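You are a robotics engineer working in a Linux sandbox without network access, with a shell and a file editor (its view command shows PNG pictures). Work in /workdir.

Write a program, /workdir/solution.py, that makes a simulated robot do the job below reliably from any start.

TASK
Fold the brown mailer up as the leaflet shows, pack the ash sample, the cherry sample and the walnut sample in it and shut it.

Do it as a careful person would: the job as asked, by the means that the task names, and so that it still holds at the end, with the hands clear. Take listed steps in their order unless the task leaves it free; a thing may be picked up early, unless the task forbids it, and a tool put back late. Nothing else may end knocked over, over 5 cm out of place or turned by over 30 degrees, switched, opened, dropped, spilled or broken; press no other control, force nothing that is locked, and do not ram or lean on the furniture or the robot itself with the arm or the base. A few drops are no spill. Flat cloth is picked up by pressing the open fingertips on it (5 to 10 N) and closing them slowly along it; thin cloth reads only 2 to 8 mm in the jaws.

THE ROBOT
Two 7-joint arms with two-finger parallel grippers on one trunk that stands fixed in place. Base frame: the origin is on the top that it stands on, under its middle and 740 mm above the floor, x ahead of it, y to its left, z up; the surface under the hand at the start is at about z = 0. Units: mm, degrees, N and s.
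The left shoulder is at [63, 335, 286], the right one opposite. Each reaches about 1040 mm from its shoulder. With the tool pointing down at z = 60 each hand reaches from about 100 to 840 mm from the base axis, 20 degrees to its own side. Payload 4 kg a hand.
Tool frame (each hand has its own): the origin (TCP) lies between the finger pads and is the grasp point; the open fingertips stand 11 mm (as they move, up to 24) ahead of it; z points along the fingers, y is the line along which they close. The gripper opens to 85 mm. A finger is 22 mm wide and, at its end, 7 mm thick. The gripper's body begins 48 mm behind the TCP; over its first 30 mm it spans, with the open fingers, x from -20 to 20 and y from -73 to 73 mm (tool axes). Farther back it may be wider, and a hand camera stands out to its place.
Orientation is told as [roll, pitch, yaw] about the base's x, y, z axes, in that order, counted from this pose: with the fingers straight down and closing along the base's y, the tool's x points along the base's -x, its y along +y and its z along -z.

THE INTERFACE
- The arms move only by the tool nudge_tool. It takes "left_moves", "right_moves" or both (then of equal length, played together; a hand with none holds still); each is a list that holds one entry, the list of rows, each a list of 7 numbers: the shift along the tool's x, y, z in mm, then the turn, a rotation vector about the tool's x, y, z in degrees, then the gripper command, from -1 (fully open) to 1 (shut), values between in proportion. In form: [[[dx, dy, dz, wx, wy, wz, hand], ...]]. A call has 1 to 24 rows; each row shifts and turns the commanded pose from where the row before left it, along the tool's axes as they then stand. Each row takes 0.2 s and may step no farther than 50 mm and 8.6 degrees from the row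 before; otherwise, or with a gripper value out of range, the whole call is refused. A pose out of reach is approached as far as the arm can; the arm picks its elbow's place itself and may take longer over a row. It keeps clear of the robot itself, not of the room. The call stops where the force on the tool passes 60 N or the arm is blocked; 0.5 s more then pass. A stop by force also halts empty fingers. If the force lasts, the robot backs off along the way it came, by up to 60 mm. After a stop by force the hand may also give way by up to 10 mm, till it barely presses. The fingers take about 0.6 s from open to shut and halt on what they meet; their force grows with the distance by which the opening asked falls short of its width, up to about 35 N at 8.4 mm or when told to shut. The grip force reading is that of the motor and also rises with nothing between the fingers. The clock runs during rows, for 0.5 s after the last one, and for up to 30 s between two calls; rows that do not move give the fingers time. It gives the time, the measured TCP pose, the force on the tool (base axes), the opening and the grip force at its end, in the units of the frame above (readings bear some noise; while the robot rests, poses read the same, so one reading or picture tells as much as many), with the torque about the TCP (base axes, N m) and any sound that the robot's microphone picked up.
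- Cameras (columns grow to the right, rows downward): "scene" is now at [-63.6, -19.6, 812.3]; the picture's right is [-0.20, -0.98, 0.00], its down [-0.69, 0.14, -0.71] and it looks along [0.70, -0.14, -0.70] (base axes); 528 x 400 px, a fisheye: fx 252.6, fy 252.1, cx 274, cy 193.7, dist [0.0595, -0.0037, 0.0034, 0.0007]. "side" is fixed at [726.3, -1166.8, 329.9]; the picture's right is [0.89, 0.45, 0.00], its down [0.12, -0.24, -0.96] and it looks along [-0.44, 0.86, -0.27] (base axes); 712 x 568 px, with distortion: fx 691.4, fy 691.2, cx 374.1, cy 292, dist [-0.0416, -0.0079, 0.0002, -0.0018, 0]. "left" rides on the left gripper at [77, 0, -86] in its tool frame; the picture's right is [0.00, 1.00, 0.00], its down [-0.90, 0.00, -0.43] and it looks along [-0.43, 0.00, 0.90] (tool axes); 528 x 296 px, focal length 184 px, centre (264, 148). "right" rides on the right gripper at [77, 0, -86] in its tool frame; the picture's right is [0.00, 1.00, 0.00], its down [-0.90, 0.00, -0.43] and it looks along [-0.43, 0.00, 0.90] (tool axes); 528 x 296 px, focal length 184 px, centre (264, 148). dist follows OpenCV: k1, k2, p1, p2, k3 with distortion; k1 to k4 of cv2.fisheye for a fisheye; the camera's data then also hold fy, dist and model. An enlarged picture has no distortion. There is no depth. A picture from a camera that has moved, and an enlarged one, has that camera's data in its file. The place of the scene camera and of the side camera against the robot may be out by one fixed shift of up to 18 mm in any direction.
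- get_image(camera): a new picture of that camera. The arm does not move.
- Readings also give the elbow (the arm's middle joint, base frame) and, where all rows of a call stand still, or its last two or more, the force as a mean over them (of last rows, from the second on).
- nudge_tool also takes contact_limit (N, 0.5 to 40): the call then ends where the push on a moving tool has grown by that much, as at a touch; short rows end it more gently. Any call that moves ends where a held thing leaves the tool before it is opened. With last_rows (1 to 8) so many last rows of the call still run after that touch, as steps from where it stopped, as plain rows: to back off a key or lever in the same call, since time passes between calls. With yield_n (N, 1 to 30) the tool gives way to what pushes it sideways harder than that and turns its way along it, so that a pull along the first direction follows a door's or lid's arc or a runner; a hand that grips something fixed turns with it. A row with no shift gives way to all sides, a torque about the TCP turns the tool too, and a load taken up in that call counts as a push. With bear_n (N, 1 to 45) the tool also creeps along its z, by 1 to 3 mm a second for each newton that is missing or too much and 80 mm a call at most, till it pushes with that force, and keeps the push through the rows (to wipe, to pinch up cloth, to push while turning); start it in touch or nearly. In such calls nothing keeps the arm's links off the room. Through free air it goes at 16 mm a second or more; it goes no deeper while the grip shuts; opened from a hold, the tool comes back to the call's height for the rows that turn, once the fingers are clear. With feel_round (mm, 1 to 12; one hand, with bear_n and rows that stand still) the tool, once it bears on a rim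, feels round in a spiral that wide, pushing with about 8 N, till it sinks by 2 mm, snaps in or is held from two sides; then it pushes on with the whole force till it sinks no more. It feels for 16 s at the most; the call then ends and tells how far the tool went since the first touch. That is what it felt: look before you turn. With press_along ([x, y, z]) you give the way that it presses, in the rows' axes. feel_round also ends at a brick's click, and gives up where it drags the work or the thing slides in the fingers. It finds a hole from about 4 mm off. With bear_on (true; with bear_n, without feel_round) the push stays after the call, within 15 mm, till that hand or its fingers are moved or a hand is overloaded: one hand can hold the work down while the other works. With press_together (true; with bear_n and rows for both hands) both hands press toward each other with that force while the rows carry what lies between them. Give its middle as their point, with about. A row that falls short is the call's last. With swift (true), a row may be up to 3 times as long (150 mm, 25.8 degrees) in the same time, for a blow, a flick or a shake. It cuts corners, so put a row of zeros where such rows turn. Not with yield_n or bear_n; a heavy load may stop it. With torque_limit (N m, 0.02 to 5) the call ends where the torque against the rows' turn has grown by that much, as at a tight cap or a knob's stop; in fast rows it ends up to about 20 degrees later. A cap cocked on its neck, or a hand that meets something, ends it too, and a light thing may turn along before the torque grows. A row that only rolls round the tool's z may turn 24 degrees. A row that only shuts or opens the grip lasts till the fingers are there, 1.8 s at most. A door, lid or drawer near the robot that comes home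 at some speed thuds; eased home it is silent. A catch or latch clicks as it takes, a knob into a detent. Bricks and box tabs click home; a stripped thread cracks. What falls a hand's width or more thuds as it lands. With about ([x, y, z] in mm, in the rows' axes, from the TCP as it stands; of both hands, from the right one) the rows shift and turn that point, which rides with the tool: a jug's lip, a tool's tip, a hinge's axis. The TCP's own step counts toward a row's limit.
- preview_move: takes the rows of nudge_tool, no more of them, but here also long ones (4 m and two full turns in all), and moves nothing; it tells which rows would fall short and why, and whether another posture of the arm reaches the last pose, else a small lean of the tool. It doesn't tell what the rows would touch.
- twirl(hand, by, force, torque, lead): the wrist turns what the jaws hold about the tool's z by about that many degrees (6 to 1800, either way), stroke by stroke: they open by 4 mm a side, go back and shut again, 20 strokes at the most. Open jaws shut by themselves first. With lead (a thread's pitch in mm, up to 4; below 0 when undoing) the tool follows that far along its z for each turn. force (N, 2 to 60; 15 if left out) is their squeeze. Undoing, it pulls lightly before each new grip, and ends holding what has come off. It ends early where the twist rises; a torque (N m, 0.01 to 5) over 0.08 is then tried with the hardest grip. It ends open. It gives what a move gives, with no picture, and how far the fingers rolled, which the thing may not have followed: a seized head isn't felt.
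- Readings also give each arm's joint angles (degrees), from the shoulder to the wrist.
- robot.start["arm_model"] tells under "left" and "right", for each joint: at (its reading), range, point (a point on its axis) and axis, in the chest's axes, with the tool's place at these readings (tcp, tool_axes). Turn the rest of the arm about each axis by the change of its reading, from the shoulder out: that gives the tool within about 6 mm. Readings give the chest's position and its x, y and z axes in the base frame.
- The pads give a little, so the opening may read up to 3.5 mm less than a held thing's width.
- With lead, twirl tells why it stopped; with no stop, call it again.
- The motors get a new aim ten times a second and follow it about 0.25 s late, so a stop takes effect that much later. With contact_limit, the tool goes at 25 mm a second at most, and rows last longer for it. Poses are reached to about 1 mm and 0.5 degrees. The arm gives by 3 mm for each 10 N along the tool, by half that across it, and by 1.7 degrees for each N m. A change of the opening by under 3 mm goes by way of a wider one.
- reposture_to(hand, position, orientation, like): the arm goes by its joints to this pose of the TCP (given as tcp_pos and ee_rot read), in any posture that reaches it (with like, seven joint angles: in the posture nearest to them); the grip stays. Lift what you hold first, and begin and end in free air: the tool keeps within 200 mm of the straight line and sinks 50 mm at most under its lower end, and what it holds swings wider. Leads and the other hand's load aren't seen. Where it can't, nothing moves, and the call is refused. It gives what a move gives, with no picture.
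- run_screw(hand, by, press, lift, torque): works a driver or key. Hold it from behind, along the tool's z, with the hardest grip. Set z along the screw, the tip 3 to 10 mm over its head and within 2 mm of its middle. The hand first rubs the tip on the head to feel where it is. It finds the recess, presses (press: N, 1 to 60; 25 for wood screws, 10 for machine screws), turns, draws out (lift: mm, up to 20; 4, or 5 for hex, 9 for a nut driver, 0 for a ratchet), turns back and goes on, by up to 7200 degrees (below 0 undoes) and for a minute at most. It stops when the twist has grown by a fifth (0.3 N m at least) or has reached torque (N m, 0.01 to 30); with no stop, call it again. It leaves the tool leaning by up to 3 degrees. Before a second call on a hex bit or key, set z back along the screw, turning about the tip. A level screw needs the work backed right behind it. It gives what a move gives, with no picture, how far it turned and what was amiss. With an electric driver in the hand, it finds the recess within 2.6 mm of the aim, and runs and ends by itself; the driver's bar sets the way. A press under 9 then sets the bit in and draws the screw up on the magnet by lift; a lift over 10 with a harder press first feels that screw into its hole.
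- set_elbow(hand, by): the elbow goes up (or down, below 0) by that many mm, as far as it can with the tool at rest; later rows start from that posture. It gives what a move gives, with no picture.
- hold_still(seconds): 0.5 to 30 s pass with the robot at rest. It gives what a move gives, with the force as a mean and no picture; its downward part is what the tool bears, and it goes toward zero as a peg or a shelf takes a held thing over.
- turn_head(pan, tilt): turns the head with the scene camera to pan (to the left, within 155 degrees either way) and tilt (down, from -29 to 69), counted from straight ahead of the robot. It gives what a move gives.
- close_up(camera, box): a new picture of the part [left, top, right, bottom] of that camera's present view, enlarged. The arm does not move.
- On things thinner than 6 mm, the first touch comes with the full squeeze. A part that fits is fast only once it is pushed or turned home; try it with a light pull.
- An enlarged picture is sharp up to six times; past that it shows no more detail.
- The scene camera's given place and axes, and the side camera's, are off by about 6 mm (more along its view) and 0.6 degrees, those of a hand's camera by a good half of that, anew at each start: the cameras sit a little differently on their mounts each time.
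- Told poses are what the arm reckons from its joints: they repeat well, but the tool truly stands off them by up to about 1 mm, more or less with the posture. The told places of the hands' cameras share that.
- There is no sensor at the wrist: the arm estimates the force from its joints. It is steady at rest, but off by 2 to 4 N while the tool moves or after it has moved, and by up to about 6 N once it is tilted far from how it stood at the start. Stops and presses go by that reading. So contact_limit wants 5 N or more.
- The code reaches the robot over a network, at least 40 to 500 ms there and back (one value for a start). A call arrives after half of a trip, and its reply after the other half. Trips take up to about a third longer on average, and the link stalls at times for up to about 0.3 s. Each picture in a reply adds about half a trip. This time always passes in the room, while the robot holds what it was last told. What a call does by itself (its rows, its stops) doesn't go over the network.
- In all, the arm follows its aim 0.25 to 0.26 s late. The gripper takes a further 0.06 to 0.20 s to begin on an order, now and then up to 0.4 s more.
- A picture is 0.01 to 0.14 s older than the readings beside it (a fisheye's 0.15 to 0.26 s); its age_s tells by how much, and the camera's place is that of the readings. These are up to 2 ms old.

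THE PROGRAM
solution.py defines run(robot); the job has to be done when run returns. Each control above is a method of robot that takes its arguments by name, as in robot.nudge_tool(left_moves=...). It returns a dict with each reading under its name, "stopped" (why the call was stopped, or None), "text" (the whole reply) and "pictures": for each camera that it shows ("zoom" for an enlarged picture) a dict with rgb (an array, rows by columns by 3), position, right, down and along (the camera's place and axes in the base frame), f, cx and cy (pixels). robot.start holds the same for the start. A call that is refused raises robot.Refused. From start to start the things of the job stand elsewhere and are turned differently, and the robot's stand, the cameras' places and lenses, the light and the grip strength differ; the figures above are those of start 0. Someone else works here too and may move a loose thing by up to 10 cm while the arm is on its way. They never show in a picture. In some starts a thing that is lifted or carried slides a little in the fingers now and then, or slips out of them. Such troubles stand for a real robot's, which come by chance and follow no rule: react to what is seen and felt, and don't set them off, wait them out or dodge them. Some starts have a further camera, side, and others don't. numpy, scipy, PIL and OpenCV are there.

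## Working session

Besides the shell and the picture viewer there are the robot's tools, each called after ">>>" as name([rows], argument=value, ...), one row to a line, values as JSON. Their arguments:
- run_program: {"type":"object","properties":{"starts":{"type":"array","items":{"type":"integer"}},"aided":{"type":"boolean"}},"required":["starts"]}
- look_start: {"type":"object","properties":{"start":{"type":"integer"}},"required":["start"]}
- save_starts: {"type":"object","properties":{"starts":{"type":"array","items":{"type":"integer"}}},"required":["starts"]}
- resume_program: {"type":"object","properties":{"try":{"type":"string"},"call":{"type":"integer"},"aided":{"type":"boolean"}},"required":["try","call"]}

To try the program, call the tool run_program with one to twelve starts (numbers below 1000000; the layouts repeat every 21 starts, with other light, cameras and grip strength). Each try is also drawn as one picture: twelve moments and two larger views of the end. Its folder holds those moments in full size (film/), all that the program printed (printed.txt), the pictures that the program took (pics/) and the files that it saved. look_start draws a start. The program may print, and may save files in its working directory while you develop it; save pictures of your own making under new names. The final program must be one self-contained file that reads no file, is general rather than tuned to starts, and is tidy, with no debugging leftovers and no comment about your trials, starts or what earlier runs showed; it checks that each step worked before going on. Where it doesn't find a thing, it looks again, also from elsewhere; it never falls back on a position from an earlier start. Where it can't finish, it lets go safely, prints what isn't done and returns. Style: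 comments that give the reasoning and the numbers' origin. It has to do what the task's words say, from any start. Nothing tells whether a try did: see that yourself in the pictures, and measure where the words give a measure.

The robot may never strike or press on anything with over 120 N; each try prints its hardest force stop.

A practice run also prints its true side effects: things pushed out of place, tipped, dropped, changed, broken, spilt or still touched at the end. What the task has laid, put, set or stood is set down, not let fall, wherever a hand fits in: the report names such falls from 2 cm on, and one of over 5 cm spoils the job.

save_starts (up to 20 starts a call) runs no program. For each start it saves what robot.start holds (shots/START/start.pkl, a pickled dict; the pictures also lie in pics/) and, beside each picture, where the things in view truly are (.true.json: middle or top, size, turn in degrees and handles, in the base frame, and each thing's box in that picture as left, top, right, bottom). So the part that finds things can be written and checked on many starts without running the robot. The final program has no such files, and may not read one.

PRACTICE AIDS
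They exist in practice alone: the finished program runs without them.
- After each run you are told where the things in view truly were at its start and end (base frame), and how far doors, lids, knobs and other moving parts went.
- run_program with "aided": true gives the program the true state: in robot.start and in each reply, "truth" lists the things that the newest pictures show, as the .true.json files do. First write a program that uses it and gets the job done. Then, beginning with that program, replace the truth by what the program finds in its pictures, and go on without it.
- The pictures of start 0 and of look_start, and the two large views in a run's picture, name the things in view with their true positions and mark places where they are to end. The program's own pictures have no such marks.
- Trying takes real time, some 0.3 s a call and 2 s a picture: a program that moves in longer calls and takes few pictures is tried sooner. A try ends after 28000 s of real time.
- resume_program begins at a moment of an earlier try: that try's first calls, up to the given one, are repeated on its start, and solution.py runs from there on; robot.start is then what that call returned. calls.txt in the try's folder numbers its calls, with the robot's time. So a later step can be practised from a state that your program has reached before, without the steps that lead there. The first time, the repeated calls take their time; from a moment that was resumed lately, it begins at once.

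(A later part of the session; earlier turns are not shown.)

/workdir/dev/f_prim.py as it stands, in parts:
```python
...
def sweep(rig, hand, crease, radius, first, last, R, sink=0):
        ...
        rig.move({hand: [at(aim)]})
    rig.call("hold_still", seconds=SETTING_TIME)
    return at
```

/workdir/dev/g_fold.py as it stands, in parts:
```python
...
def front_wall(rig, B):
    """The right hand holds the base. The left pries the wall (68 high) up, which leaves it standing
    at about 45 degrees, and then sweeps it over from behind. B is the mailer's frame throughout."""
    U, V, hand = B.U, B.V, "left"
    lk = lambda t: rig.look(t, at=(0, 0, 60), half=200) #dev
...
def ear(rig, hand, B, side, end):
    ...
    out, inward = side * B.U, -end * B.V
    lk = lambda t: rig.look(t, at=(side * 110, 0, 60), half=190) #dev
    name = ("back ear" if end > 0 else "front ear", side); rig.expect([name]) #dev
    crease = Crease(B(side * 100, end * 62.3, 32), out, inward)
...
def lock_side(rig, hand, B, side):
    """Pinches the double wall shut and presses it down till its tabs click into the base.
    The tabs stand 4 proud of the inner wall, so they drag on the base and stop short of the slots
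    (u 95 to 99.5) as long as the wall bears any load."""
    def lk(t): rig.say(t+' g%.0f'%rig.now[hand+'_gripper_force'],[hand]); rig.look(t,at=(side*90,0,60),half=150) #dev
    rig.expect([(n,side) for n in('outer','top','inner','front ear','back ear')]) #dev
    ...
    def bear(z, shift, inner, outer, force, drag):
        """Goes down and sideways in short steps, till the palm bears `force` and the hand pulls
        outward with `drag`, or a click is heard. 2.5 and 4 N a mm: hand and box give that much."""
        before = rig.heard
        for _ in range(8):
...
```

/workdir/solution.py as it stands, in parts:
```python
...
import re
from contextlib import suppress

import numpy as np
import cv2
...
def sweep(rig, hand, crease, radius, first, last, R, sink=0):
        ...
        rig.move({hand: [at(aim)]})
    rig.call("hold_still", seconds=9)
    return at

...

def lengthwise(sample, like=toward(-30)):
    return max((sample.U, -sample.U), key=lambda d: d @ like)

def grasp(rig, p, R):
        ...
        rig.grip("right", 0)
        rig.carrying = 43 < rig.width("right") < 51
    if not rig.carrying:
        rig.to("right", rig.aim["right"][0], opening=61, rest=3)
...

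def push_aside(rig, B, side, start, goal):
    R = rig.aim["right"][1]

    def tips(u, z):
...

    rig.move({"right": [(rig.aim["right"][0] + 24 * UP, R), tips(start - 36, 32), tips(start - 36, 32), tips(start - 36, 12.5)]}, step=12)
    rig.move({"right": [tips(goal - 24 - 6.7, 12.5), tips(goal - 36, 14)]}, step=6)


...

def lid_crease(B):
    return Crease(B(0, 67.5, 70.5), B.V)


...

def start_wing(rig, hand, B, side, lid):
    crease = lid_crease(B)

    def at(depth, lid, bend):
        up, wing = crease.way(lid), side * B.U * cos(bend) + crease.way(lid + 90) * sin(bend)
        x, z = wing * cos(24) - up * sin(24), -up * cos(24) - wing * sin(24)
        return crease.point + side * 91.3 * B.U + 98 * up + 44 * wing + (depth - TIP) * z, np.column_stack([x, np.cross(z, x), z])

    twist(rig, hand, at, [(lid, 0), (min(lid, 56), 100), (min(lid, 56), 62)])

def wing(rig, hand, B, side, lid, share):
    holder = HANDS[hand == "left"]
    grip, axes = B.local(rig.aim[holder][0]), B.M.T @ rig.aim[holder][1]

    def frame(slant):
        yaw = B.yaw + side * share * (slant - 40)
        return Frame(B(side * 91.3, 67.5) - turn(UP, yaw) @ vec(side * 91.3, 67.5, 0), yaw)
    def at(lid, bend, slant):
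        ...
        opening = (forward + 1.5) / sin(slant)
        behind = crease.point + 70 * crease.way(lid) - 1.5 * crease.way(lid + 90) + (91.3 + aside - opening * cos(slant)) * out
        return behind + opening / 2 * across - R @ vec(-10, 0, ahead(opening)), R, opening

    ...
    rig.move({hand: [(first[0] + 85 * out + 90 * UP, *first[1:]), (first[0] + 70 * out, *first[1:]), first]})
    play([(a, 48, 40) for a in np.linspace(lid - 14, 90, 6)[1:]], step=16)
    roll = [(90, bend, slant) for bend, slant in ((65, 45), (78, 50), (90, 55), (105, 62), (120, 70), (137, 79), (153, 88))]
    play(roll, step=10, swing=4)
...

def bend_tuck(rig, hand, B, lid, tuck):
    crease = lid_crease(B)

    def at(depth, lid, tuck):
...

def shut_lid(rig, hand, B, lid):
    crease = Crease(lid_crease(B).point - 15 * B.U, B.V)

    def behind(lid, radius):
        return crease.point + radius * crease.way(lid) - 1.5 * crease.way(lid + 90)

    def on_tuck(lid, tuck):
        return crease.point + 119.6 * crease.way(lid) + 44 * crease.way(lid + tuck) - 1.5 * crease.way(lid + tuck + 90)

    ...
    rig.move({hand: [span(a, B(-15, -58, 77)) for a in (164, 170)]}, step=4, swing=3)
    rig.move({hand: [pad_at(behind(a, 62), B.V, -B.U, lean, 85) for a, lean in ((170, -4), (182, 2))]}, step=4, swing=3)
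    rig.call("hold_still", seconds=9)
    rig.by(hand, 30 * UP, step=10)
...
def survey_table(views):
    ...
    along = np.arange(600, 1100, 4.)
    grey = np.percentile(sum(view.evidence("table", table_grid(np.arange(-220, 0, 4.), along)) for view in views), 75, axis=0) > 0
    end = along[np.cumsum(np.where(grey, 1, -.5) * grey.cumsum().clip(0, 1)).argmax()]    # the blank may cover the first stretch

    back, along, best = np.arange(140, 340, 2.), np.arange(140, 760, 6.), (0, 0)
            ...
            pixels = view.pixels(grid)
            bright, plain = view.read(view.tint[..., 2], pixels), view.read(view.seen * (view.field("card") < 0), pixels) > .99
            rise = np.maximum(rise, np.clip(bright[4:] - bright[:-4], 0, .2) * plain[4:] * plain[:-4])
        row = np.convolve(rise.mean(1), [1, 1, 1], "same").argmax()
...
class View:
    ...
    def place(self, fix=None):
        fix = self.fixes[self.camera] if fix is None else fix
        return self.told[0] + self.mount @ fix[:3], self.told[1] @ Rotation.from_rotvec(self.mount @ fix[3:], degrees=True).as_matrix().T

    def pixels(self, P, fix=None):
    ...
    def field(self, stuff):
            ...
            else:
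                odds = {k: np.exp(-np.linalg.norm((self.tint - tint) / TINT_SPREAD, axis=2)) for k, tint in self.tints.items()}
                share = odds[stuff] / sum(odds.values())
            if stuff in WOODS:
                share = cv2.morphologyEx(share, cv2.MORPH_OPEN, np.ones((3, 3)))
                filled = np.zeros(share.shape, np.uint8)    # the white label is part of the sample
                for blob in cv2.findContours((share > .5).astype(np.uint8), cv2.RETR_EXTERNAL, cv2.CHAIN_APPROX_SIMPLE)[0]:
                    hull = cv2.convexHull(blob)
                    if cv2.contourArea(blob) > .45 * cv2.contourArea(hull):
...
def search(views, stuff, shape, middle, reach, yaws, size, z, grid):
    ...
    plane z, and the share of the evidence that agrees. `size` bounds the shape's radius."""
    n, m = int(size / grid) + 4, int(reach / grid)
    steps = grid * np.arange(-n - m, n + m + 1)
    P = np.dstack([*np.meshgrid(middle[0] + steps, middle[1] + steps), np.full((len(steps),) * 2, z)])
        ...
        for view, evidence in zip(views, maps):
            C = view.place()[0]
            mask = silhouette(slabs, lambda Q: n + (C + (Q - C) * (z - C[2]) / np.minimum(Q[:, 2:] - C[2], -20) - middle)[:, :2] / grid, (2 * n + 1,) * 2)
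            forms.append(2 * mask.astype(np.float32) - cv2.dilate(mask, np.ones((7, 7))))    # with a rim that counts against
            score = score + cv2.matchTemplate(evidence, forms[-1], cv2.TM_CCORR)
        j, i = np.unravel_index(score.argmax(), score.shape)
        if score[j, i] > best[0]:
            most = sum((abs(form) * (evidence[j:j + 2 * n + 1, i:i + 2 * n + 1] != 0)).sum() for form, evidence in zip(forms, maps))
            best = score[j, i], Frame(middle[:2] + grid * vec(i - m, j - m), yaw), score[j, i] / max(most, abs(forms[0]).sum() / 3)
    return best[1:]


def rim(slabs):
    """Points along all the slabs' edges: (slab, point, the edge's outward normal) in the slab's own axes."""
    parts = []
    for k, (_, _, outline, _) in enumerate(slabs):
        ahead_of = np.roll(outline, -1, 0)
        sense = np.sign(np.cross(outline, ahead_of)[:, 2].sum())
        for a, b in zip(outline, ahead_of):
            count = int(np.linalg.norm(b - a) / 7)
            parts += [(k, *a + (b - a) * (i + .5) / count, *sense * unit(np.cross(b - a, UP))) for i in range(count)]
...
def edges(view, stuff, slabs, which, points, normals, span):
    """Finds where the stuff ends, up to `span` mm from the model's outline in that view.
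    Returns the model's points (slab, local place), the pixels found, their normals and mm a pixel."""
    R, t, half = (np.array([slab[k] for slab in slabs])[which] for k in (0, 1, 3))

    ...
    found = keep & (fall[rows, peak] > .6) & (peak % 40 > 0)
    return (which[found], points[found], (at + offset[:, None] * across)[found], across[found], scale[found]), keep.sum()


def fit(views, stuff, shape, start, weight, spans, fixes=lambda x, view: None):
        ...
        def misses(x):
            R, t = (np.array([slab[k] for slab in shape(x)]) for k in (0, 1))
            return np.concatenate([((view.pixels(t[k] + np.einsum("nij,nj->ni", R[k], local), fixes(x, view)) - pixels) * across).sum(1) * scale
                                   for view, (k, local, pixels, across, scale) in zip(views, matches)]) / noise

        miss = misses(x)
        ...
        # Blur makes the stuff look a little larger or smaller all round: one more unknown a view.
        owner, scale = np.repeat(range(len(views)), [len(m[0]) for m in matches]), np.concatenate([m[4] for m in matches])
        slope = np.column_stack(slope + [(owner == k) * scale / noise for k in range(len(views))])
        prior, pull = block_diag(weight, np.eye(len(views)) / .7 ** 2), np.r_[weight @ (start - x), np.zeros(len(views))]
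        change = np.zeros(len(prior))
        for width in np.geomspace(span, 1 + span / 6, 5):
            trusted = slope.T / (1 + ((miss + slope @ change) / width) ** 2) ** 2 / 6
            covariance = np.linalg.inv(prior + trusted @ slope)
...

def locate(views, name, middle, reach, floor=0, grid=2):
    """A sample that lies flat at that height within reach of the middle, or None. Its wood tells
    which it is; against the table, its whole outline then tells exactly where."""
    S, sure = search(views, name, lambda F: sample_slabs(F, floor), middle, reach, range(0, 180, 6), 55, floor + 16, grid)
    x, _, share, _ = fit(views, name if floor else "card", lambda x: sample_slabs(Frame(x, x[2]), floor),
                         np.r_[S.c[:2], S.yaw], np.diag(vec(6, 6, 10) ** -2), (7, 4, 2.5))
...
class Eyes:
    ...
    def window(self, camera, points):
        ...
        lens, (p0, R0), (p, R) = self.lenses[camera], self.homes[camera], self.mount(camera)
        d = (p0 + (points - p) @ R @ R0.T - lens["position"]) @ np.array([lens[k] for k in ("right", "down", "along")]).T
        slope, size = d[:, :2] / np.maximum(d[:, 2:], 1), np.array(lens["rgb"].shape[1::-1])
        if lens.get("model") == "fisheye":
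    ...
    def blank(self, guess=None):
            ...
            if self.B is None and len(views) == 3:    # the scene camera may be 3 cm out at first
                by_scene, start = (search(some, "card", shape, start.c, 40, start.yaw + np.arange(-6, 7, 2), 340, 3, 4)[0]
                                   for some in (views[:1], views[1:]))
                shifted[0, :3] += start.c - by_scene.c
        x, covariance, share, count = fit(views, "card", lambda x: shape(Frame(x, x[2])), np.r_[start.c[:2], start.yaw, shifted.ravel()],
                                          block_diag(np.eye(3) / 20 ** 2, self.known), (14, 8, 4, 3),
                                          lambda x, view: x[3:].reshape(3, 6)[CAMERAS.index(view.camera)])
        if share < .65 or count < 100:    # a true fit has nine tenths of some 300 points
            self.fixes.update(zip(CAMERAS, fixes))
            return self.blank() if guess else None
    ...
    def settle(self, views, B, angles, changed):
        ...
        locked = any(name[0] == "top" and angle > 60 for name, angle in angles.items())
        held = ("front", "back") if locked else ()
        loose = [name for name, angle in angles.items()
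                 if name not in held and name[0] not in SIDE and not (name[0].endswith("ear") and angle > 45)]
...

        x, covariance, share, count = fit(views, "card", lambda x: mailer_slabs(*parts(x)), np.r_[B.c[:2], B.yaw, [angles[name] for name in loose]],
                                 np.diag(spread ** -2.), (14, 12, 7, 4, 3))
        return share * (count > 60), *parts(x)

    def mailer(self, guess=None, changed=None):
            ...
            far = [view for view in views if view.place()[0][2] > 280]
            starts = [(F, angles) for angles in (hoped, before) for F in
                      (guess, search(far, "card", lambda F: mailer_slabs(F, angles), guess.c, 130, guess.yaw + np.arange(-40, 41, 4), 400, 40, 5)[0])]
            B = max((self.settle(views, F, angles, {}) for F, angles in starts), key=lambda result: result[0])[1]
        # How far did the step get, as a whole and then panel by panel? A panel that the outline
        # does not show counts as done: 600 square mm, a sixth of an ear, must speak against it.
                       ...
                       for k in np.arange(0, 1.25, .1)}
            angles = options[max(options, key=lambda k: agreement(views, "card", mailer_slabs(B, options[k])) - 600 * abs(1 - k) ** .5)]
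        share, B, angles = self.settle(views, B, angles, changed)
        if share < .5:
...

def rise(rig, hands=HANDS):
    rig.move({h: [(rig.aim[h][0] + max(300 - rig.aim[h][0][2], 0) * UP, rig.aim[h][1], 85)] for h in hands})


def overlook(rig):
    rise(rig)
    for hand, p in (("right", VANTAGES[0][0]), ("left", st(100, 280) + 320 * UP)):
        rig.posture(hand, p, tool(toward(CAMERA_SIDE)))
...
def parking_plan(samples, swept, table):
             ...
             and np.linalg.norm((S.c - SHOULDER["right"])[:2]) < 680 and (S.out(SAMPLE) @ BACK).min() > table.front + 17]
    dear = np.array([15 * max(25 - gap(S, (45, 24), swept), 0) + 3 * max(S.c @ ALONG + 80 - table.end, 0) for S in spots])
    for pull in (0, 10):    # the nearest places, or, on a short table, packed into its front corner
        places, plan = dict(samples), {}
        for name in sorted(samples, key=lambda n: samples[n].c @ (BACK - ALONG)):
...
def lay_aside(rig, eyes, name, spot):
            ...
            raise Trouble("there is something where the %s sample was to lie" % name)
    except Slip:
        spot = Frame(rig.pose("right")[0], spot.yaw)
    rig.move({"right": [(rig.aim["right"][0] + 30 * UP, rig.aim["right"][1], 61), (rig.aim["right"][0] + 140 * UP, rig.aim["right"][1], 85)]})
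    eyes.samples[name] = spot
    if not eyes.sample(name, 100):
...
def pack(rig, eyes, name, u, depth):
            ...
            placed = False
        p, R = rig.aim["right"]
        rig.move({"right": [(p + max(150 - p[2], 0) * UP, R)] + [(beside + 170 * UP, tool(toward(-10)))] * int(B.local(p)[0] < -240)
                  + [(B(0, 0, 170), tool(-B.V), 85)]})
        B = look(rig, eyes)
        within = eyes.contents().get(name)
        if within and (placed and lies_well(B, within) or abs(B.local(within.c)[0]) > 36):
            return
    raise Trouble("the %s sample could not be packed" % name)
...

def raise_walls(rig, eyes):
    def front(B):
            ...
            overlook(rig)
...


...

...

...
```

```bash
cd /workdir && cat > /tmp/t2.py <<'EOF'
def sub(f,a,b):
    p=f'/workdir/dev/{f}.py'; s=open(p).read()
    assert s.count(a)==1,(f,s.count(a),a)
    open(p,'w').write(s.replace(a,b))
sub('g_fold','''    """Pinches the double wall shut and presses it down till its tabs click into the base.
    The tabs stand 4 proud of the inner wall, so they drag on the base and stop short of the slots
    (u 95 to 99.5) as long as the wall bears any load."""
''','''    """Pinches the double wall shut and presses it down till its tabs click into the base.
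    While the wall bears a load, the tabs drag on the base and stop short of the slots (u 95 to 99.5)."""
''')
sub('g_fold','''    """The right hand holds the base. The left pries the wall (68 high) up, which leaves it standing
    at about 45 degrees, and then sweeps it over from behind. B is the mailer's frame throughout."""
''','''    """The right hand holds the base. The left pries up the wall (68 high), which then stays clear of
    the table, and sweeps it over from behind. B is the mailer's frame, here and below."""
''')
sub('g_fold','''        outward with `drag`, or a click is heard. 2.5 and 4 N a mm: hand and box give that much."""
''','''        outward with `drag`, or a click is heard. The arm alone takes 3.3 N a mm along the tool and
        twice that across it; with the card's give, 2.5 and 4."""
''')
sub('g_fold','''    lk = lambda t: rig.look(t, at=(side * 110, 0, 60), half=190) #dev
''','''    lk = lambda t: rig.look(t, at=(side * 110, 0, 60), half=190) #dev
''')

# ---- i_shut
sub('i_shut','''def lengthwise(sample, like=toward(-30)):
''','''def lengthwise(sample, like=toward(CAMERA_SIDE)):
    """That of the two ways along a sample which is nearer to `like`."""
''')
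sub('i_shut','''        rig.carrying = 43 < rig.width("right") < 51
''','''        rig.carrying = 43 < rig.width("right") < 51    # 48, less what the pads give
''')
sub('i_shut','''def push_aside(rig, B, side, start, goal):
''','''def push_aside(rig, B, side, start, goal):
    """Pushes a sample along the box's bottom with the shut tips, its middle from u = start to goal."""
''')
sub('i_shut','''    rig.move({"right": [(rig.aim["right"][0] + 24 * UP, R), tips(start - 36, 32), tips(start - 36, 32), tips(start - 36, 12.5)]}, step=12)
    rig.move({"right": [tips(goal - 24 - 6.7, 12.5), tips(goal - 36, 14)]}, step=6)
''','''    # The tips touch at 24 + 6.7 from the middle: half the sample's width and half their own.
    over = tips(start - 36, 32)
    rig.move({"right": [(rig.aim["right"][0] + 24 * UP, R), over, over, tips(start - 36, 12.5)]}, step=12)
    rig.move({"right": [tips(goal - 24 - 6.7, 12.5), tips(goal - 36, 14)]}, step=6)
''')
sub('i_shut','''def lid_crease(B):
''','''def lid_crease(B):
    """On top of the back wall, which leans out by 5 degrees once the sides hold its ears."""
''')
sub('i_shut','''def start_wing(rig, hand, B, side, lid):
''','''def start_wing(rig, hand, B, side, lid):
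    """Gives a wing its first 50 degrees by pinching and twisting it. A mere push would only swing
    the lid, whose own crease is no stiffer. `lid` is the lid's angle above the table."""
''')
sub('i_shut','''        return crease.point + side * 91.3 * B.U + 98 * up + 44 * wing + (depth - TIP) * z, np.column_stack([x, np.cross(z, x), z])
''','''        edge = crease.point + side * 91.3 * B.U + 98 * up + 44 * wing
        return edge + (depth - TIP) * z, np.column_stack([x, np.cross(z, x), z])
''')
sub('i_shut','''def wing(rig, hand, B, side, lid, share):
''','''def wing(rig, hand, B, side, lid, share):
    """Bends a wing on to 153 degrees, so that it stays square to the lid and will pass inside the
    wall. One finger backs the lid while the other rolls the wing round; for that the hand must turn
    by 48 degrees against the box. With `share` 1 the holding hand turns the box instead, where the
    working arm's reach does not allow it. Returns the box's frame afterwards."""
''')
sub('i_shut','''        behind = crease.point + 70 * crease.way(lid) - 1.5 * crease.way(lid + 90) + (91.3 + aside - opening * cos(slant)) * out
''','''        behind = (crease.point + 70 * crease.way(lid) - 1.5 * crease.way(lid + 90)
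                  + (91.3 + aside - opening * cos(slant)) * out)
''')
sub('i_shut','''    rig.call("hold_still", seconds=9)
    play(roll''','''    rig.call("hold_still", seconds=SETTING_TIME)
    play(roll''')
sub('i_shut','''    play([(a, 48, 40) for a in np.linspace(lid - 14, 90, 6)[1:]], step=16)
''','''    play([(a, 48, 40) for a in np.linspace(lid - 14, 90, 6)[1:]], step=16)    # the lid is stood upright
''')
sub('i_shut','''def bend_tuck(rig, hand, B, lid, tuck):
''','''def bend_tuck(rig, hand, B, lid, tuck):
    """Twists the tuck flap to 102 degrees; it keeps about 55, enough for a finger to curl it further."""
''')
sub('i_shut','''def shut_lid(rig, hand, B, lid):
''','''def shut_lid(rig, hand, B, lid):
    """One pad pushes the lid forward by its tuck flap. From 140 degrees on the open fingers span lid
    and flap: the front one curls the flap past square, for its edge to enter behind the front wall,
    while the other takes the lid down. Last, the lid is held just past level till it stays."""
''')
sub('i_shut','''    def behind(lid, radius):
''','''    def behind(lid, radius):    # on the lid's outer face
''')
sub('i_shut','''    def on_tuck(lid, tuck):
''','''    def on_tuck(lid, tuck):    # on the flap's outer face; the lid is 119.6 long
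''')
sub('i_shut','''    rig.move({hand: [pad_at(behind(a, 62), B.V, -B.U, lean, 85) for a, lean in ((170, -4), (182, 2))]}, step=4, swing=3)
''','''    press = [pad_at(behind(a, 62), B.V, -B.U, lean, 85) for a, lean in ((170, -4), (182, 2))]
    rig.move({hand: press}, step=4, swing=3)
''')
sub('i_shut','''    rig.call("hold_still", seconds=9)
    rig.by(hand, 30''','''    rig.call("hold_still", seconds=SETTING_TIME)
    rig.by(hand, 30''')

# ---- j_see
sub('j_see','''    grey = np.percentile(sum(view.evidence("table", table_grid(np.arange(-220, 0, 4.), along)) for view in views), 75, axis=0) > 0
    end = along[np.cumsum(np.where(grey, 1, -.5) * grey.cumsum().clip(0, 1)).argmax()]    # the blank may cover the first stretch
''','''    grid = table_grid(np.arange(-220, 0, 4.), along)
    grey = np.percentile(sum(view.evidence("table", grid) for view in views), 75, axis=0) > 0
    begun = grey.cumsum().clip(0, 1)    # the blank may cover the first stretch
    end = along[np.cumsum(np.where(grey, 1, -.5) * begun).argmax()]
''')
sub('j_see','''            bright, plain = view.read(view.tint[..., 2], pixels), view.read(view.seen * (view.field("card") < 0), pixels) > .99
''','''            bright = view.read(view.tint[..., 2], pixels)
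            plain = view.read(view.seen * (view.field("card") < 0), pixels) > .99
''')
sub('j_see','''        return self.told[0] + self.mount @ fix[:3], self.told[1] @ Rotation.from_rotvec(self.mount @ fix[3:], degrees=True).as_matrix().T
''','''        spin = Rotation.from_rotvec(self.mount @ fix[3:], degrees=True).as_matrix()
        return self.told[0] + self.mount @ fix[:3], self.told[1] @ spin.T
''')
sub('j_see','''                odds = {k: np.exp(-np.linalg.norm((self.tint - tint) / TINT_SPREAD, axis=2)) for k, tint in self.tints.items()}
''','''                odds = {k: np.exp(-np.linalg.norm((self.tint - tint) / TINT_SPREAD, axis=2))
                        for k, tint in self.tints.items()}
''')
sub('j_see','''                for blob in cv2.findContours((share > .5).astype(np.uint8), cv2.RETR_EXTERNAL, cv2.CHAIN_APPROX_SIMPLE)[0]:
''','''                blobs = cv2.findContours((share > .5).astype(np.uint8), cv2.RETR_EXTERNAL, cv2.CHAIN_APPROX_SIMPLE)[0]
                for blob in blobs:
''')
sub('j_see','''            C = view.place()[0]
            mask = silhouette(slabs, lambda Q: n + (C + (Q - C) * (z - C[2]) / np.minimum(Q[:, 2:] - C[2], -20) - middle)[:, :2] / grid, (2 * n + 1,) * 2)
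            forms.append(2 * mask.astype(np.float32) - cv2.dilate(mask, np.ones((7, 7))))    # with a rim that counts against
''','''            mask = silhouette(slabs, partial(shadow, view.place()[0]), (2 * n + 1,) * 2)
            forms.append(2 * mask.astype(np.float32) - cv2.dilate(mask, np.ones((7, 7))))    # a rim counts against
''')
sub('j_see','''    n, m = int(size / grid) + 4, int(reach / grid)
''','''    def shadow(C, Q):    # the grid cells on which the points Q fall, seen from C
        return n + (C + (Q - C) * (z - C[2]) / np.minimum(Q[:, 2:] - C[2], -20) - middle)[:, :2] / grid

    n, m = int(size / grid) + 4, int(reach / grid)
''')
sub('j_see','''            most = sum((abs(form) * (evidence[j:j + 2 * n + 1, i:i + 2 * n + 1] != 0)).sum() for form, evidence in zip(forms, maps))
            best = score[j, i], Frame(middle[:2] + grid * vec(i - m, j - m), yaw), score[j, i] / max(most, abs(forms[0]).sum() / 3)
''','''            most = sum((abs(form) * (evidence[j:j + 2 * n + 1, i:i + 2 * n + 1] != 0)).sum()
                       for form, evidence in zip(forms, maps))
            most = max(most, abs(forms[0]).sum() / 3)    # a third of the shape must be in view
            best = score[j, i], Frame(middle[:2] + grid * vec(i - m, j - m), yaw), score[j, i] / most
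''')
sub('a_geom','from contextlib import suppress\n','from contextlib import suppress\nfrom functools import partial\n')
sub('j_see','''    return (which[found], points[found], (at + offset[:, None] * across)[found], across[found], scale[found]), keep.sum()
''','''    return [part[found] for part in (which, points, at + offset[:, None] * across, across, scale)], keep.sum()
''')
sub('j_see','''    Returns the model's points (slab, local place), the pixels found, their normals and mm a pixel."""
''','''    Returns the model's points (slab, local place), the pixels found, their normals and mm a pixel,
    and apart from these how many of the points should have been in view."""
''')
sub('j_see','''            return np.concatenate([((view.pixels(t[k] + np.einsum("nij,nj->ni", R[k], local), fixes(x, view)) - pixels) * across).sum(1) * scale
                                   for view, (k, local, pixels, across, scale) in zip(views, matches)]) / noise
''','''            parts = []
            for view, (k, local, pixels, across, scale) in zip(views, matches):
                model = view.pixels(t[k] + np.einsum("nij,nj->ni", R[k], local), fixes(x, view))
                parts.append(((model - pixels) * across).sum(1) * scale)
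            return np.concatenate(parts) / noise
''')
sub('j_see','''        owner, scale = np.repeat(range(len(views)), [len(m[0]) for m in matches]), np.concatenate([m[4] for m in matches])
''','''        owner = np.repeat(range(len(views)), [len(m[0]) for m in matches])
        scale = np.concatenate([m[4] for m in matches])
''')
sub('j_see','''        prior, pull = block_diag(weight, np.eye(len(views)) / .7 ** 2), np.r_[weight @ (start - x), np.zeros(len(views))]
''','''        prior = block_diag(weight, np.eye(len(views)) / .7 ** 2)
        pull = np.r_[weight @ (start - x), np.zeros(len(views))]
''')
sub('j_see','''        for width in np.geomspace(span, 1 + span / 6, 5):
''','''        for width in np.geomspace(span, 1 + span / 6, 5):    # edges that miss by far count less and less
''')
sub('j_see','''    S, sure = search(views, name, lambda F: sample_slabs(F, floor), middle, reach, range(0, 180, 6), 55, floor + 16, grid)
''','''    shape = partial(sample_slabs, floor=floor)
    S, sure = search(views, name, shape, middle, reach, range(0, 180, 6), 55, floor + 16, grid)
''')
sub('j_see','''lambda x: sample_slabs(Frame(x, x[2]), floor),''','''lambda x: shape(Frame(x, x[2])),''')
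sub('j_see','''def locate(views, name, middle, reach, floor=0, grid=2):''','''def locate(views, name, middle, reach, floor=0):''')
sub('j_see','''55, floor + 16, grid)''','''55, floor + 16, 2)''')
sub('j_see','''        d = (p0 + (points - p) @ R @ R0.T - lens["position"]) @ np.array([lens[k] for k in ("right", "down", "along")]).T
''','''        axes = np.array([lens[k] for k in ("right", "down", "along")])
        d = (p0 + (points - p) @ R @ R0.T - lens["position"]) @ axes.T
''')
sub('j_see','''                by_scene, start = (search(some, "card", shape, start.c, 40, start.yaw + np.arange(-6, 7, 2), 340, 3, 4)[0]
''','''                yaws = start.yaw + np.arange(-6, 7, 2)
                by_scene, start = (search(some, "card", shape, start.c, 40, yaws, 340, 3, 4)[0]
''')
sub('j_see','''        x, covariance, share, count = fit(views, "card", lambda x: shape(Frame(x, x[2])), np.r_[start.c[:2], start.yaw, shifted.ravel()],
                                          block_diag(np.eye(3) / 20 ** 2, self.known), (14, 8, 4, 3),
                                          lambda x, view: x[3:].reshape(3, 6)[CAMERAS.index(view.camera)])
''','''        x, covariance, share, count = fit(
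            views, "card", lambda x: shape(Frame(x, x[2])), np.r_[start.c[:2], start.yaw, shifted.ravel()],
            block_diag(np.eye(3) / 20 ** 2, self.known), (14, 8, 4, 3),
            lambda x, view: x[3:].reshape(3, 6)[CAMERAS.index(view.camera)])
''')
sub('j_see','''        x, covariance, share, count = fit(views, "card", lambda x: mailer_slabs(*parts(x)), np.r_[B.c[:2], B.yaw, [angles[name] for name in loose]],
                                 np.diag(spread ** -2.), (14, 12, 7, 4, 3))
        self.report = share, count, np.sqrt(np.diag(covariance)[:3]) #dev
''','''        start = np.r_[B.c[:2], B.yaw, [angles[name] for name in loose]]
        x, _, share, count = fit(views, "card", lambda x: mailer_slabs(*parts(x)), start,
                                 np.diag(spread ** -2.), (14, 12, 7, 4, 3))
        self.report = share, count, np.sqrt(np.diag(_)[:3]) #dev
''')
sub('j_see','''        held = ("front", "back") if locked else ()
''','''        held = ("front", "back") if locked else ()    # a locked side holds both walls by their ears
''')
sub('j_see','''            starts = [(F, angles) for angles in (hoped, before) for F in
                      (guess, search(far, "card", lambda F: mailer_slabs(F, angles), guess.c, 130, guess.yaw + np.arange(-40, 41, 4), 400, 40, 5)[0])]
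            B = max((self.settle(views, F, angles, {}) for F, angles in starts), key=lambda result: result[0])[1]
''','''            yaws, results = guess.yaw + np.arange(-40, 41, 4), []
            for angles in (hoped, before):
                found, _ = search(far, "card", partial(mailer_slabs, angles=angles), guess.c, 130, yaws, 400, 40, 5)
                results += [self.settle(views, F, angles, {}) for F in (guess, found)]
            B = max(results, key=lambda result: result[0])[1]
''')
sub('j_see','''            angles = options[max(options, key=lambda k: agreement(views, "card", mailer_slabs(B, options[k])) - 600 * abs(1 - k) ** .5)]
''','''            scores = {k: agreement(views, "card", mailer_slabs(B, option)) - 600 * abs(1 - k) ** .5
                      for k, option in options.items()}
            angles = options[max(scores, key=scores.get)]
''')

# ---- k_job
sub('k_job','''def rise(rig, hands=HANDS):
''','''def rise(rig, hands=HANDS):
''')
sub('k_job','''def overlook(rig):
''','''def overlook(rig):
    """Both hands go high over the table, into postures from which all that follows is in reach."""
''')
sub('k_job','''    dear = np.array([15 * max(25 - gap(S, (45, 24), swept), 0) + 3 * max(S.c @ ALONG + 80 - table.end, 0) for S in spots])
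''','''    dear = np.array([15 * max(25 - gap(S, (45, 24), swept), 0) + 3 * max(S.c @ ALONG + 80 - table.end, 0)
                     for S in spots])    # close to the blank's way, or to the table's end
''')
sub('k_job','''    rig.move({"right": [(rig.aim["right"][0] + 30 * UP, rig.aim["right"][1], 61), (rig.aim["right"][0] + 140 * UP, rig.aim["right"][1], 85)]})
''','''    p, R = rig.aim["right"]
    rig.move({"right": [(p + 30 * UP, R, 61), (p + 140 * UP, R, 85)]})
''')
sub('k_job','''    except Slip:
        spot = Frame''','''    except Slip:    # it lies below the hand, and the next plan starts from there
        spot = Frame''')
sub('k_job','''        rig.move({"right": [(p + max(150 - p[2], 0) * UP, R)] + [(beside + 170 * UP, tool(toward(-10)))] * int(B.local(p)[0] < -240)
                  + [(B(0, 0, 170), tool(-B.V), 85)]})
''','''        detour = [(beside + 170 * UP, tool(toward(-10)))] if B.local(p)[0] < -240 else []    # clear of the lid
        rig.move({"right": [(p + max(150 - p[2], 0) * UP, R), *detour, (B(0, 0, 170), tool(-B.V), 85)]})
''')
sub('k_job','''        if within and (placed and lies_well(B, within) or abs(B.local(within.c)[0]) > 36):
''','''        # One that lies by a side wall cannot be gripped again; the fingers do not fit there.
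        if within and (placed and lies_well(B, within) or abs(B.local(within.c)[0]) > 36):
''')
sub('k_job','''def raise_walls(rig, eyes):
    def front(B):
''','''def raise_walls(rig, eyes):
    def front(B):    # till it is first held down, the blank may still be moved away
''')
sub('k_job','''    fold(rig, eyes, lambda B: back_wall(rig, B), {"back": 83, "lid": -39, "tuck": 24, ("back ear", 1): -26, ("back ear", -1): -26}, 68)
''','''    result = {"back": 83, "lid": -39, "tuck": 24, ("back ear", 1): -26, ("back ear", -1): -26}
    fold(rig, eyes, lambda B: back_wall(rig, B), result, 68)
''')
sub('k_job','''    B = fold(rig, eyes, lambda B: side_wall(rig, hand, B, side), {("outer", side): 90, ("top", side): 10, ("inner", side): 127}, 70)
''','''    result = {("outer", side): 90, ("top", side): 10, ("inner", side): 127}
    B = fold(rig, eyes, lambda B: side_wall(rig, hand, B, side), result, 70)
''')
sub('k_job','''def close_sides(rig, eyes):
''','''def close_sides(rig, eyes):
    """Each hand closes the side next to it, and then slides the box on by that wall."""
''')
sub('k_job','''    # The middle one comes last. It is held higher up, so that the fingers stay clear of the others.
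    for name, u, depth in (("ash", 54, 11), ("cherry", -54, 11), ("walnut", 0, 8)):
        pack(rig, eyes, name, u, depth)
    missing = set(WOODS) - set(eyes.contents())
    if missing:
        print("Not clearly seen in the box any more:", ", ".join(sorted(missing)))
''','''    """The samples (48 wide) lie side by side, 6 apart. The middle one comes last, and is held
    higher up, so that the fingers stay clear of the others."""
    for name, u, depth in (("ash", 54, 11), ("cherry", -54, 11), ("walnut", 0, 8)):
        pack(rig, eyes, name, u, depth)
''')
sub('k_job','''def lid_angle(eyes):
''','''def lid_angle(eyes):
    """0 with the lid lying level behind the box, 180 with it shut."""
''')
sub('k_job','''    fold(rig, eyes, lambda B: start_wing(rig, hand, B, side, lid_angle(eyes)), {("wing", side): 51, "lid": lid}, 33)
    return fold(rig, eyes, lambda B: wing(rig, hand, B, side, lid_angle(eyes), share), {("wing", side): 90, "lid": -8}, 78)
''','''    name = "wing", side
    fold(rig, eyes, lambda B: start_wing(rig, hand, B, side, lid_angle(eyes)), {name: 51, "lid": lid}, 33)
    return fold(rig, eyes, lambda B: wing(rig, hand, B, side, lid_angle(eyes), share), {name: 90, "lid": -8}, 78)
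''')
sub('k_job','''def bend_wings(rig, eyes):
    B = eyes.B
    rig.move({"right": [(B(-240, 0, 170), tool(toward(-10))), (WING_STATIONS[-1](-200, 100, 280), tool(-B.U, B.V, 20))]})
''','''def bend_wings(rig, eyes):
    """Each hand bends the wing next to it, while the other holds the box by the far wall."""
    B = eyes.B
    rig.move({"right": [(B(-240, 0, 170), tool(toward(-10))),
                        (WING_STATIONS[-1](-200, 100, 280), tool(-B.U, B.V, 20))]})
''')
sub('k_job','''def shut(rig, eyes):
''','''def shut(rig, eyes):
    """The right hand tucks the lid in while the left holds the box; then both leave it."""
''')
sub('k_job','''    fold(rig, eyes, lambda B: bend_tuck(rig, "right", B, lid_angle(eyes), eyes.angles["tuck"]), {"tuck": 53, "lid": -20}, 42)
''','''    fold(rig, eyes, lambda B: bend_tuck(rig, "right", B, lid_angle(eyes), eyes.angles["tuck"]),
         {"tuck": 53, "lid": -20}, 42)
''')
EOF
python3 /tmp/t2.py && python3 fin.py && grep -n "covariance\|NOTCH\|math\.\|re\.find" solution.py | head -20; cat dry.py | head -80
```

```text
1816 lines; long: [(916, 124), (1524, 121)]
234:                row = first + int((re.findall(r"row (\d+)", why) or [len(stage) + rest - first])[0])
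351:NOTCHES = {"front": ((157, -62), (0, -90)), "back": ((157, 62), (0, 90)),
361:    corner, faces = NOTCHES[name]
434:        return np.array([wide[:, i:i + n[1], j:j + n[2], k:k + n[3]] + math.hypot(i - 1, j - 1, k - 1) * self.toll
1190:    Returns them, their covariance, and the share and count of outline points that agree."""
1221:            covariance = np.linalg.inv(prior + trusted @ slope)
1222:            change = covariance @ (pull - trusted @ miss)
1225:    return x, covariance[:len(x), :len(x)], agree / max(sum(expected), 1), agree
1326:        x, covariance, share, count = fit(
1334:        self.B, self.known = Frame(x, x[2]), np.linalg.inv(covariance[3:, 3:])
"""kinematic dry run of solution.py: python3 dry.py start [station]"""
import os; os.environ["DRY"]="1"
import sys,os,pickle,copy,runpy,tempfile,numpy as np
from scipy.spatial.transform import Rotation as Rot
sys.path.insert(0,'/workdir/dev'); from util import truth
G=runpy.run_path('/workdir/solution.py')
import coll; coll.load(G); C=os.environ.get('C')
class Refused(Exception): pass
class Mock:
    Refused=Refused
    def __init__(s,n,station):
        s.start=pickle.load(open(f'/workdir/shots/{n}/start.pkl','rb')); s.tr=truth(n)
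        if station: s.tr['brown mailer'].update(centre=list(G['STATION'].c),yaw=G['STATION'].yaw)
        s.start['truth']=list(s.tr.values()); s.r={k:v for k,v in s.start.items() if k not in('pictures','truth')}
        s.r.update(stopped=None,text='')
        s.P={h:[np.array(s.r[h+'_tcp_pos'],float),G['FINGERS_DOWN'].copy()] for h in('left','right')}; s.bad=set(); s.n=0; s.flip={}; s.q={}
    def setbox(s,F): s.tr['brown mailer'].update(centre=list(F.c),yaw=F.yaw)
    ang={}; skip=(); near={}
    def expect(s,skip,a):
        s.skip=skip; s.ang.update(a.pop('angles',{})); s.ang.update(a)
    worst={}; k=0
    low=[]
    def collide(s,hands):
        if os.environ.get('LOW') and s.n>=int(os.environ['LOW']):
            for h in hands:
                P=np.vstack(list(coll.world(*s.P[h],s.r[h+'_gripper_width']).values())); s.low.append(P[P[:,2]<26][::5])
            t=s.tr['brown mailer']; ang=dict(s.ang)
            for name,(M,tt) in G['folded'](G['Frame'](t['centre'],t['yaw']),ang).items():
                P=tt+G['PANELS'][name][3]@M.T; s.low.append(P[P[:,2]<26])
        if os.environ.get('R'):
            s.k+=1
            if s.k%3 or s.n<int(os.environ['R']): return
            poses={h:(*s.P[h],s.r[h+'_gripper_width']) for h in s.P}; o=coll.robot_clear(poses)
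            for h in hands:
                P=np.vstack(list(coll.world(*poses[h]).values())); P=P[P[:,2]<270]
                if len(P): o[h,'leaflet']=((222+.58*P[:,2]-P@G['BACK'])*.87).min()
                if h in s.q: o[h,'joint']=G['spare'](s.q[h])+20; o[h,'wall']=380-coll.fk(h,s.q[h])[2][1]@G['BACK']-30
            for k,v in o.items():
                if v<s.worst.get(k,(40,))[0]: s.worst[k]=(v,s.n+1)
        if not C or not int(C.split('-')[0])<=s.n+1<=int(C.split('-')[1]): return
        t=s.tr['brown mailer']; F=G['Frame'](t['centre'],t['yaw']); poses={h:(*s.P[h],s.r[h+'_gripper_width']) for h in s.P}
        o={k:v for k,v in coll.robot_clear(poses).items() if v<25}
        for h in hands: o.update({(h[0],*k):v for k,v in coll.clear(*poses[h],F,s.ang,s.skip,7).items() if not(k[0] in('tip','finger') and k[1] in('base',))})
        for k,v in o.items(): s.near[k]=min(v,s.near.get(k,99))
    def reply(s,**k):
        if s.near:
            import traceback; fr=[f for f in traceback.extract_stack() if f.filename.endswith('solution.py') and f.name not in('call','move','to','by','run','grip')]
            print('#%d'%(s.n+1),'/'.join(f.name for f in fr[1:]),'; '.join(' '.join(str(x).replace("'",'') for x in k)+' %.0f'%v for k,v in s.near.items())); s.near={}
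        s.n+=1
        if os.environ.get('Q') and int(os.environ['Q'].split('-')[0])<=s.n<=int(os.environ['Q'].split('-')[1]):
            for h in s.q:
                E=coll.fk(h,s.q[h])[2][1]; a=G['arm_points'](h,*s.P[h])
                print('#%d'%s.n,h[0],s.q[h].round().astype(int),'sw',a and min(range(-120,121,2),key=lambda a:np.linalg.norm(G['arm_points'](h,*s.P[h],a)[1]-E)),end='   ')
            print()
        for h,(p,R) in s.P.items():
            s.r[h+'_tcp_pos']=list(p); s.r[h+'_ee_rot']=list(Rot.from_matrix(R@G['FINGERS_DOWN']).as_euler('xyz',degrees=True))
            if h in s.q: s.r[h+'_joint angles']=list(s.q[h]); s.r[h+'_elbow']=list(coll.fk(h,s.q[h])[2][1])
        return dict(s.r,**k)
    def chk(s,h,like=None):
        p,R=s.P[h]
        if like is not None: s.q[h]=np.array(like,float)
        if h not in s.q: s.q[h]=np.array(s.start[h+'_joint angles'],float)
        q,err=coll.ik(h,s.q[h],p,R); s.q[h]=q; m=G['spare'](q); coll.Q[h]=q
        E=coll.fk(h,q)[2][1]; e=E@G['BACK']; s.emax=max(getattr(s,'emax',0),e)
        if (m<2 or err>1 or e>335) and (s.n,h) not in s.bad and not os.environ.get('R'): s.bad.add((s.n,h)); print('DRY call',s.n+1,h,'margin',round(m),'err',round(err),'elbow s',round(e),p.round(),q.round(),'wrist dist',round(np.linalg.norm(p-309.5*R[:,2]-G['SHOULDER'][h])))
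    def nudge_tool(s,left_moves=None,right_moves=None,contact_limit=None,**k):
        stop=None
        for h,m in(('left',left_moves),('right',right_moves)):
            if m: s.r.pop(h+'_still pressing with',0); s.r.update({h+'_still pressing with':30} if k.get('bear_on') else {})
        ms={h:m[0] for h,m in(('left',left_moves),('right',right_moves)) if m}; n=len(next(iter(ms.values()))); assert 1<=n<=24
        for i in range(n):
            for h,m in ms.items():
                r=np.array(m[i]); assert np.linalg.norm(r[:3])<=50.01 and (np.linalg.norm(r[3:6])<=8.61 or abs(r[5])<=24 and np.linalg.norm(r[:5])<1e-6) and abs(r[6])<=1,r
                p,R=s.P[h]; s.r[h+'_gripper_width']=(1-r[6])*42.5
                for f in((.33,.67,1) if C and np.linalg.norm(r[:3])>12 else (1,)):
                    s.P[h]=[p+f*R@r[:3],R@Rot.from_rotvec(f*np.radians(r[3:6])).as_matrix()]; s.collide([h])
                s.chk(h)
        s.r['clock']+=.2*n+.7
        return s.reply(stopped=stop,text='click' if any(abs(r[6]-(1-7/42.5))<1e-6 for m in ms.values() for r in m) else '')
    def reposture_to(s,hand,position,orientation,like=None):
```

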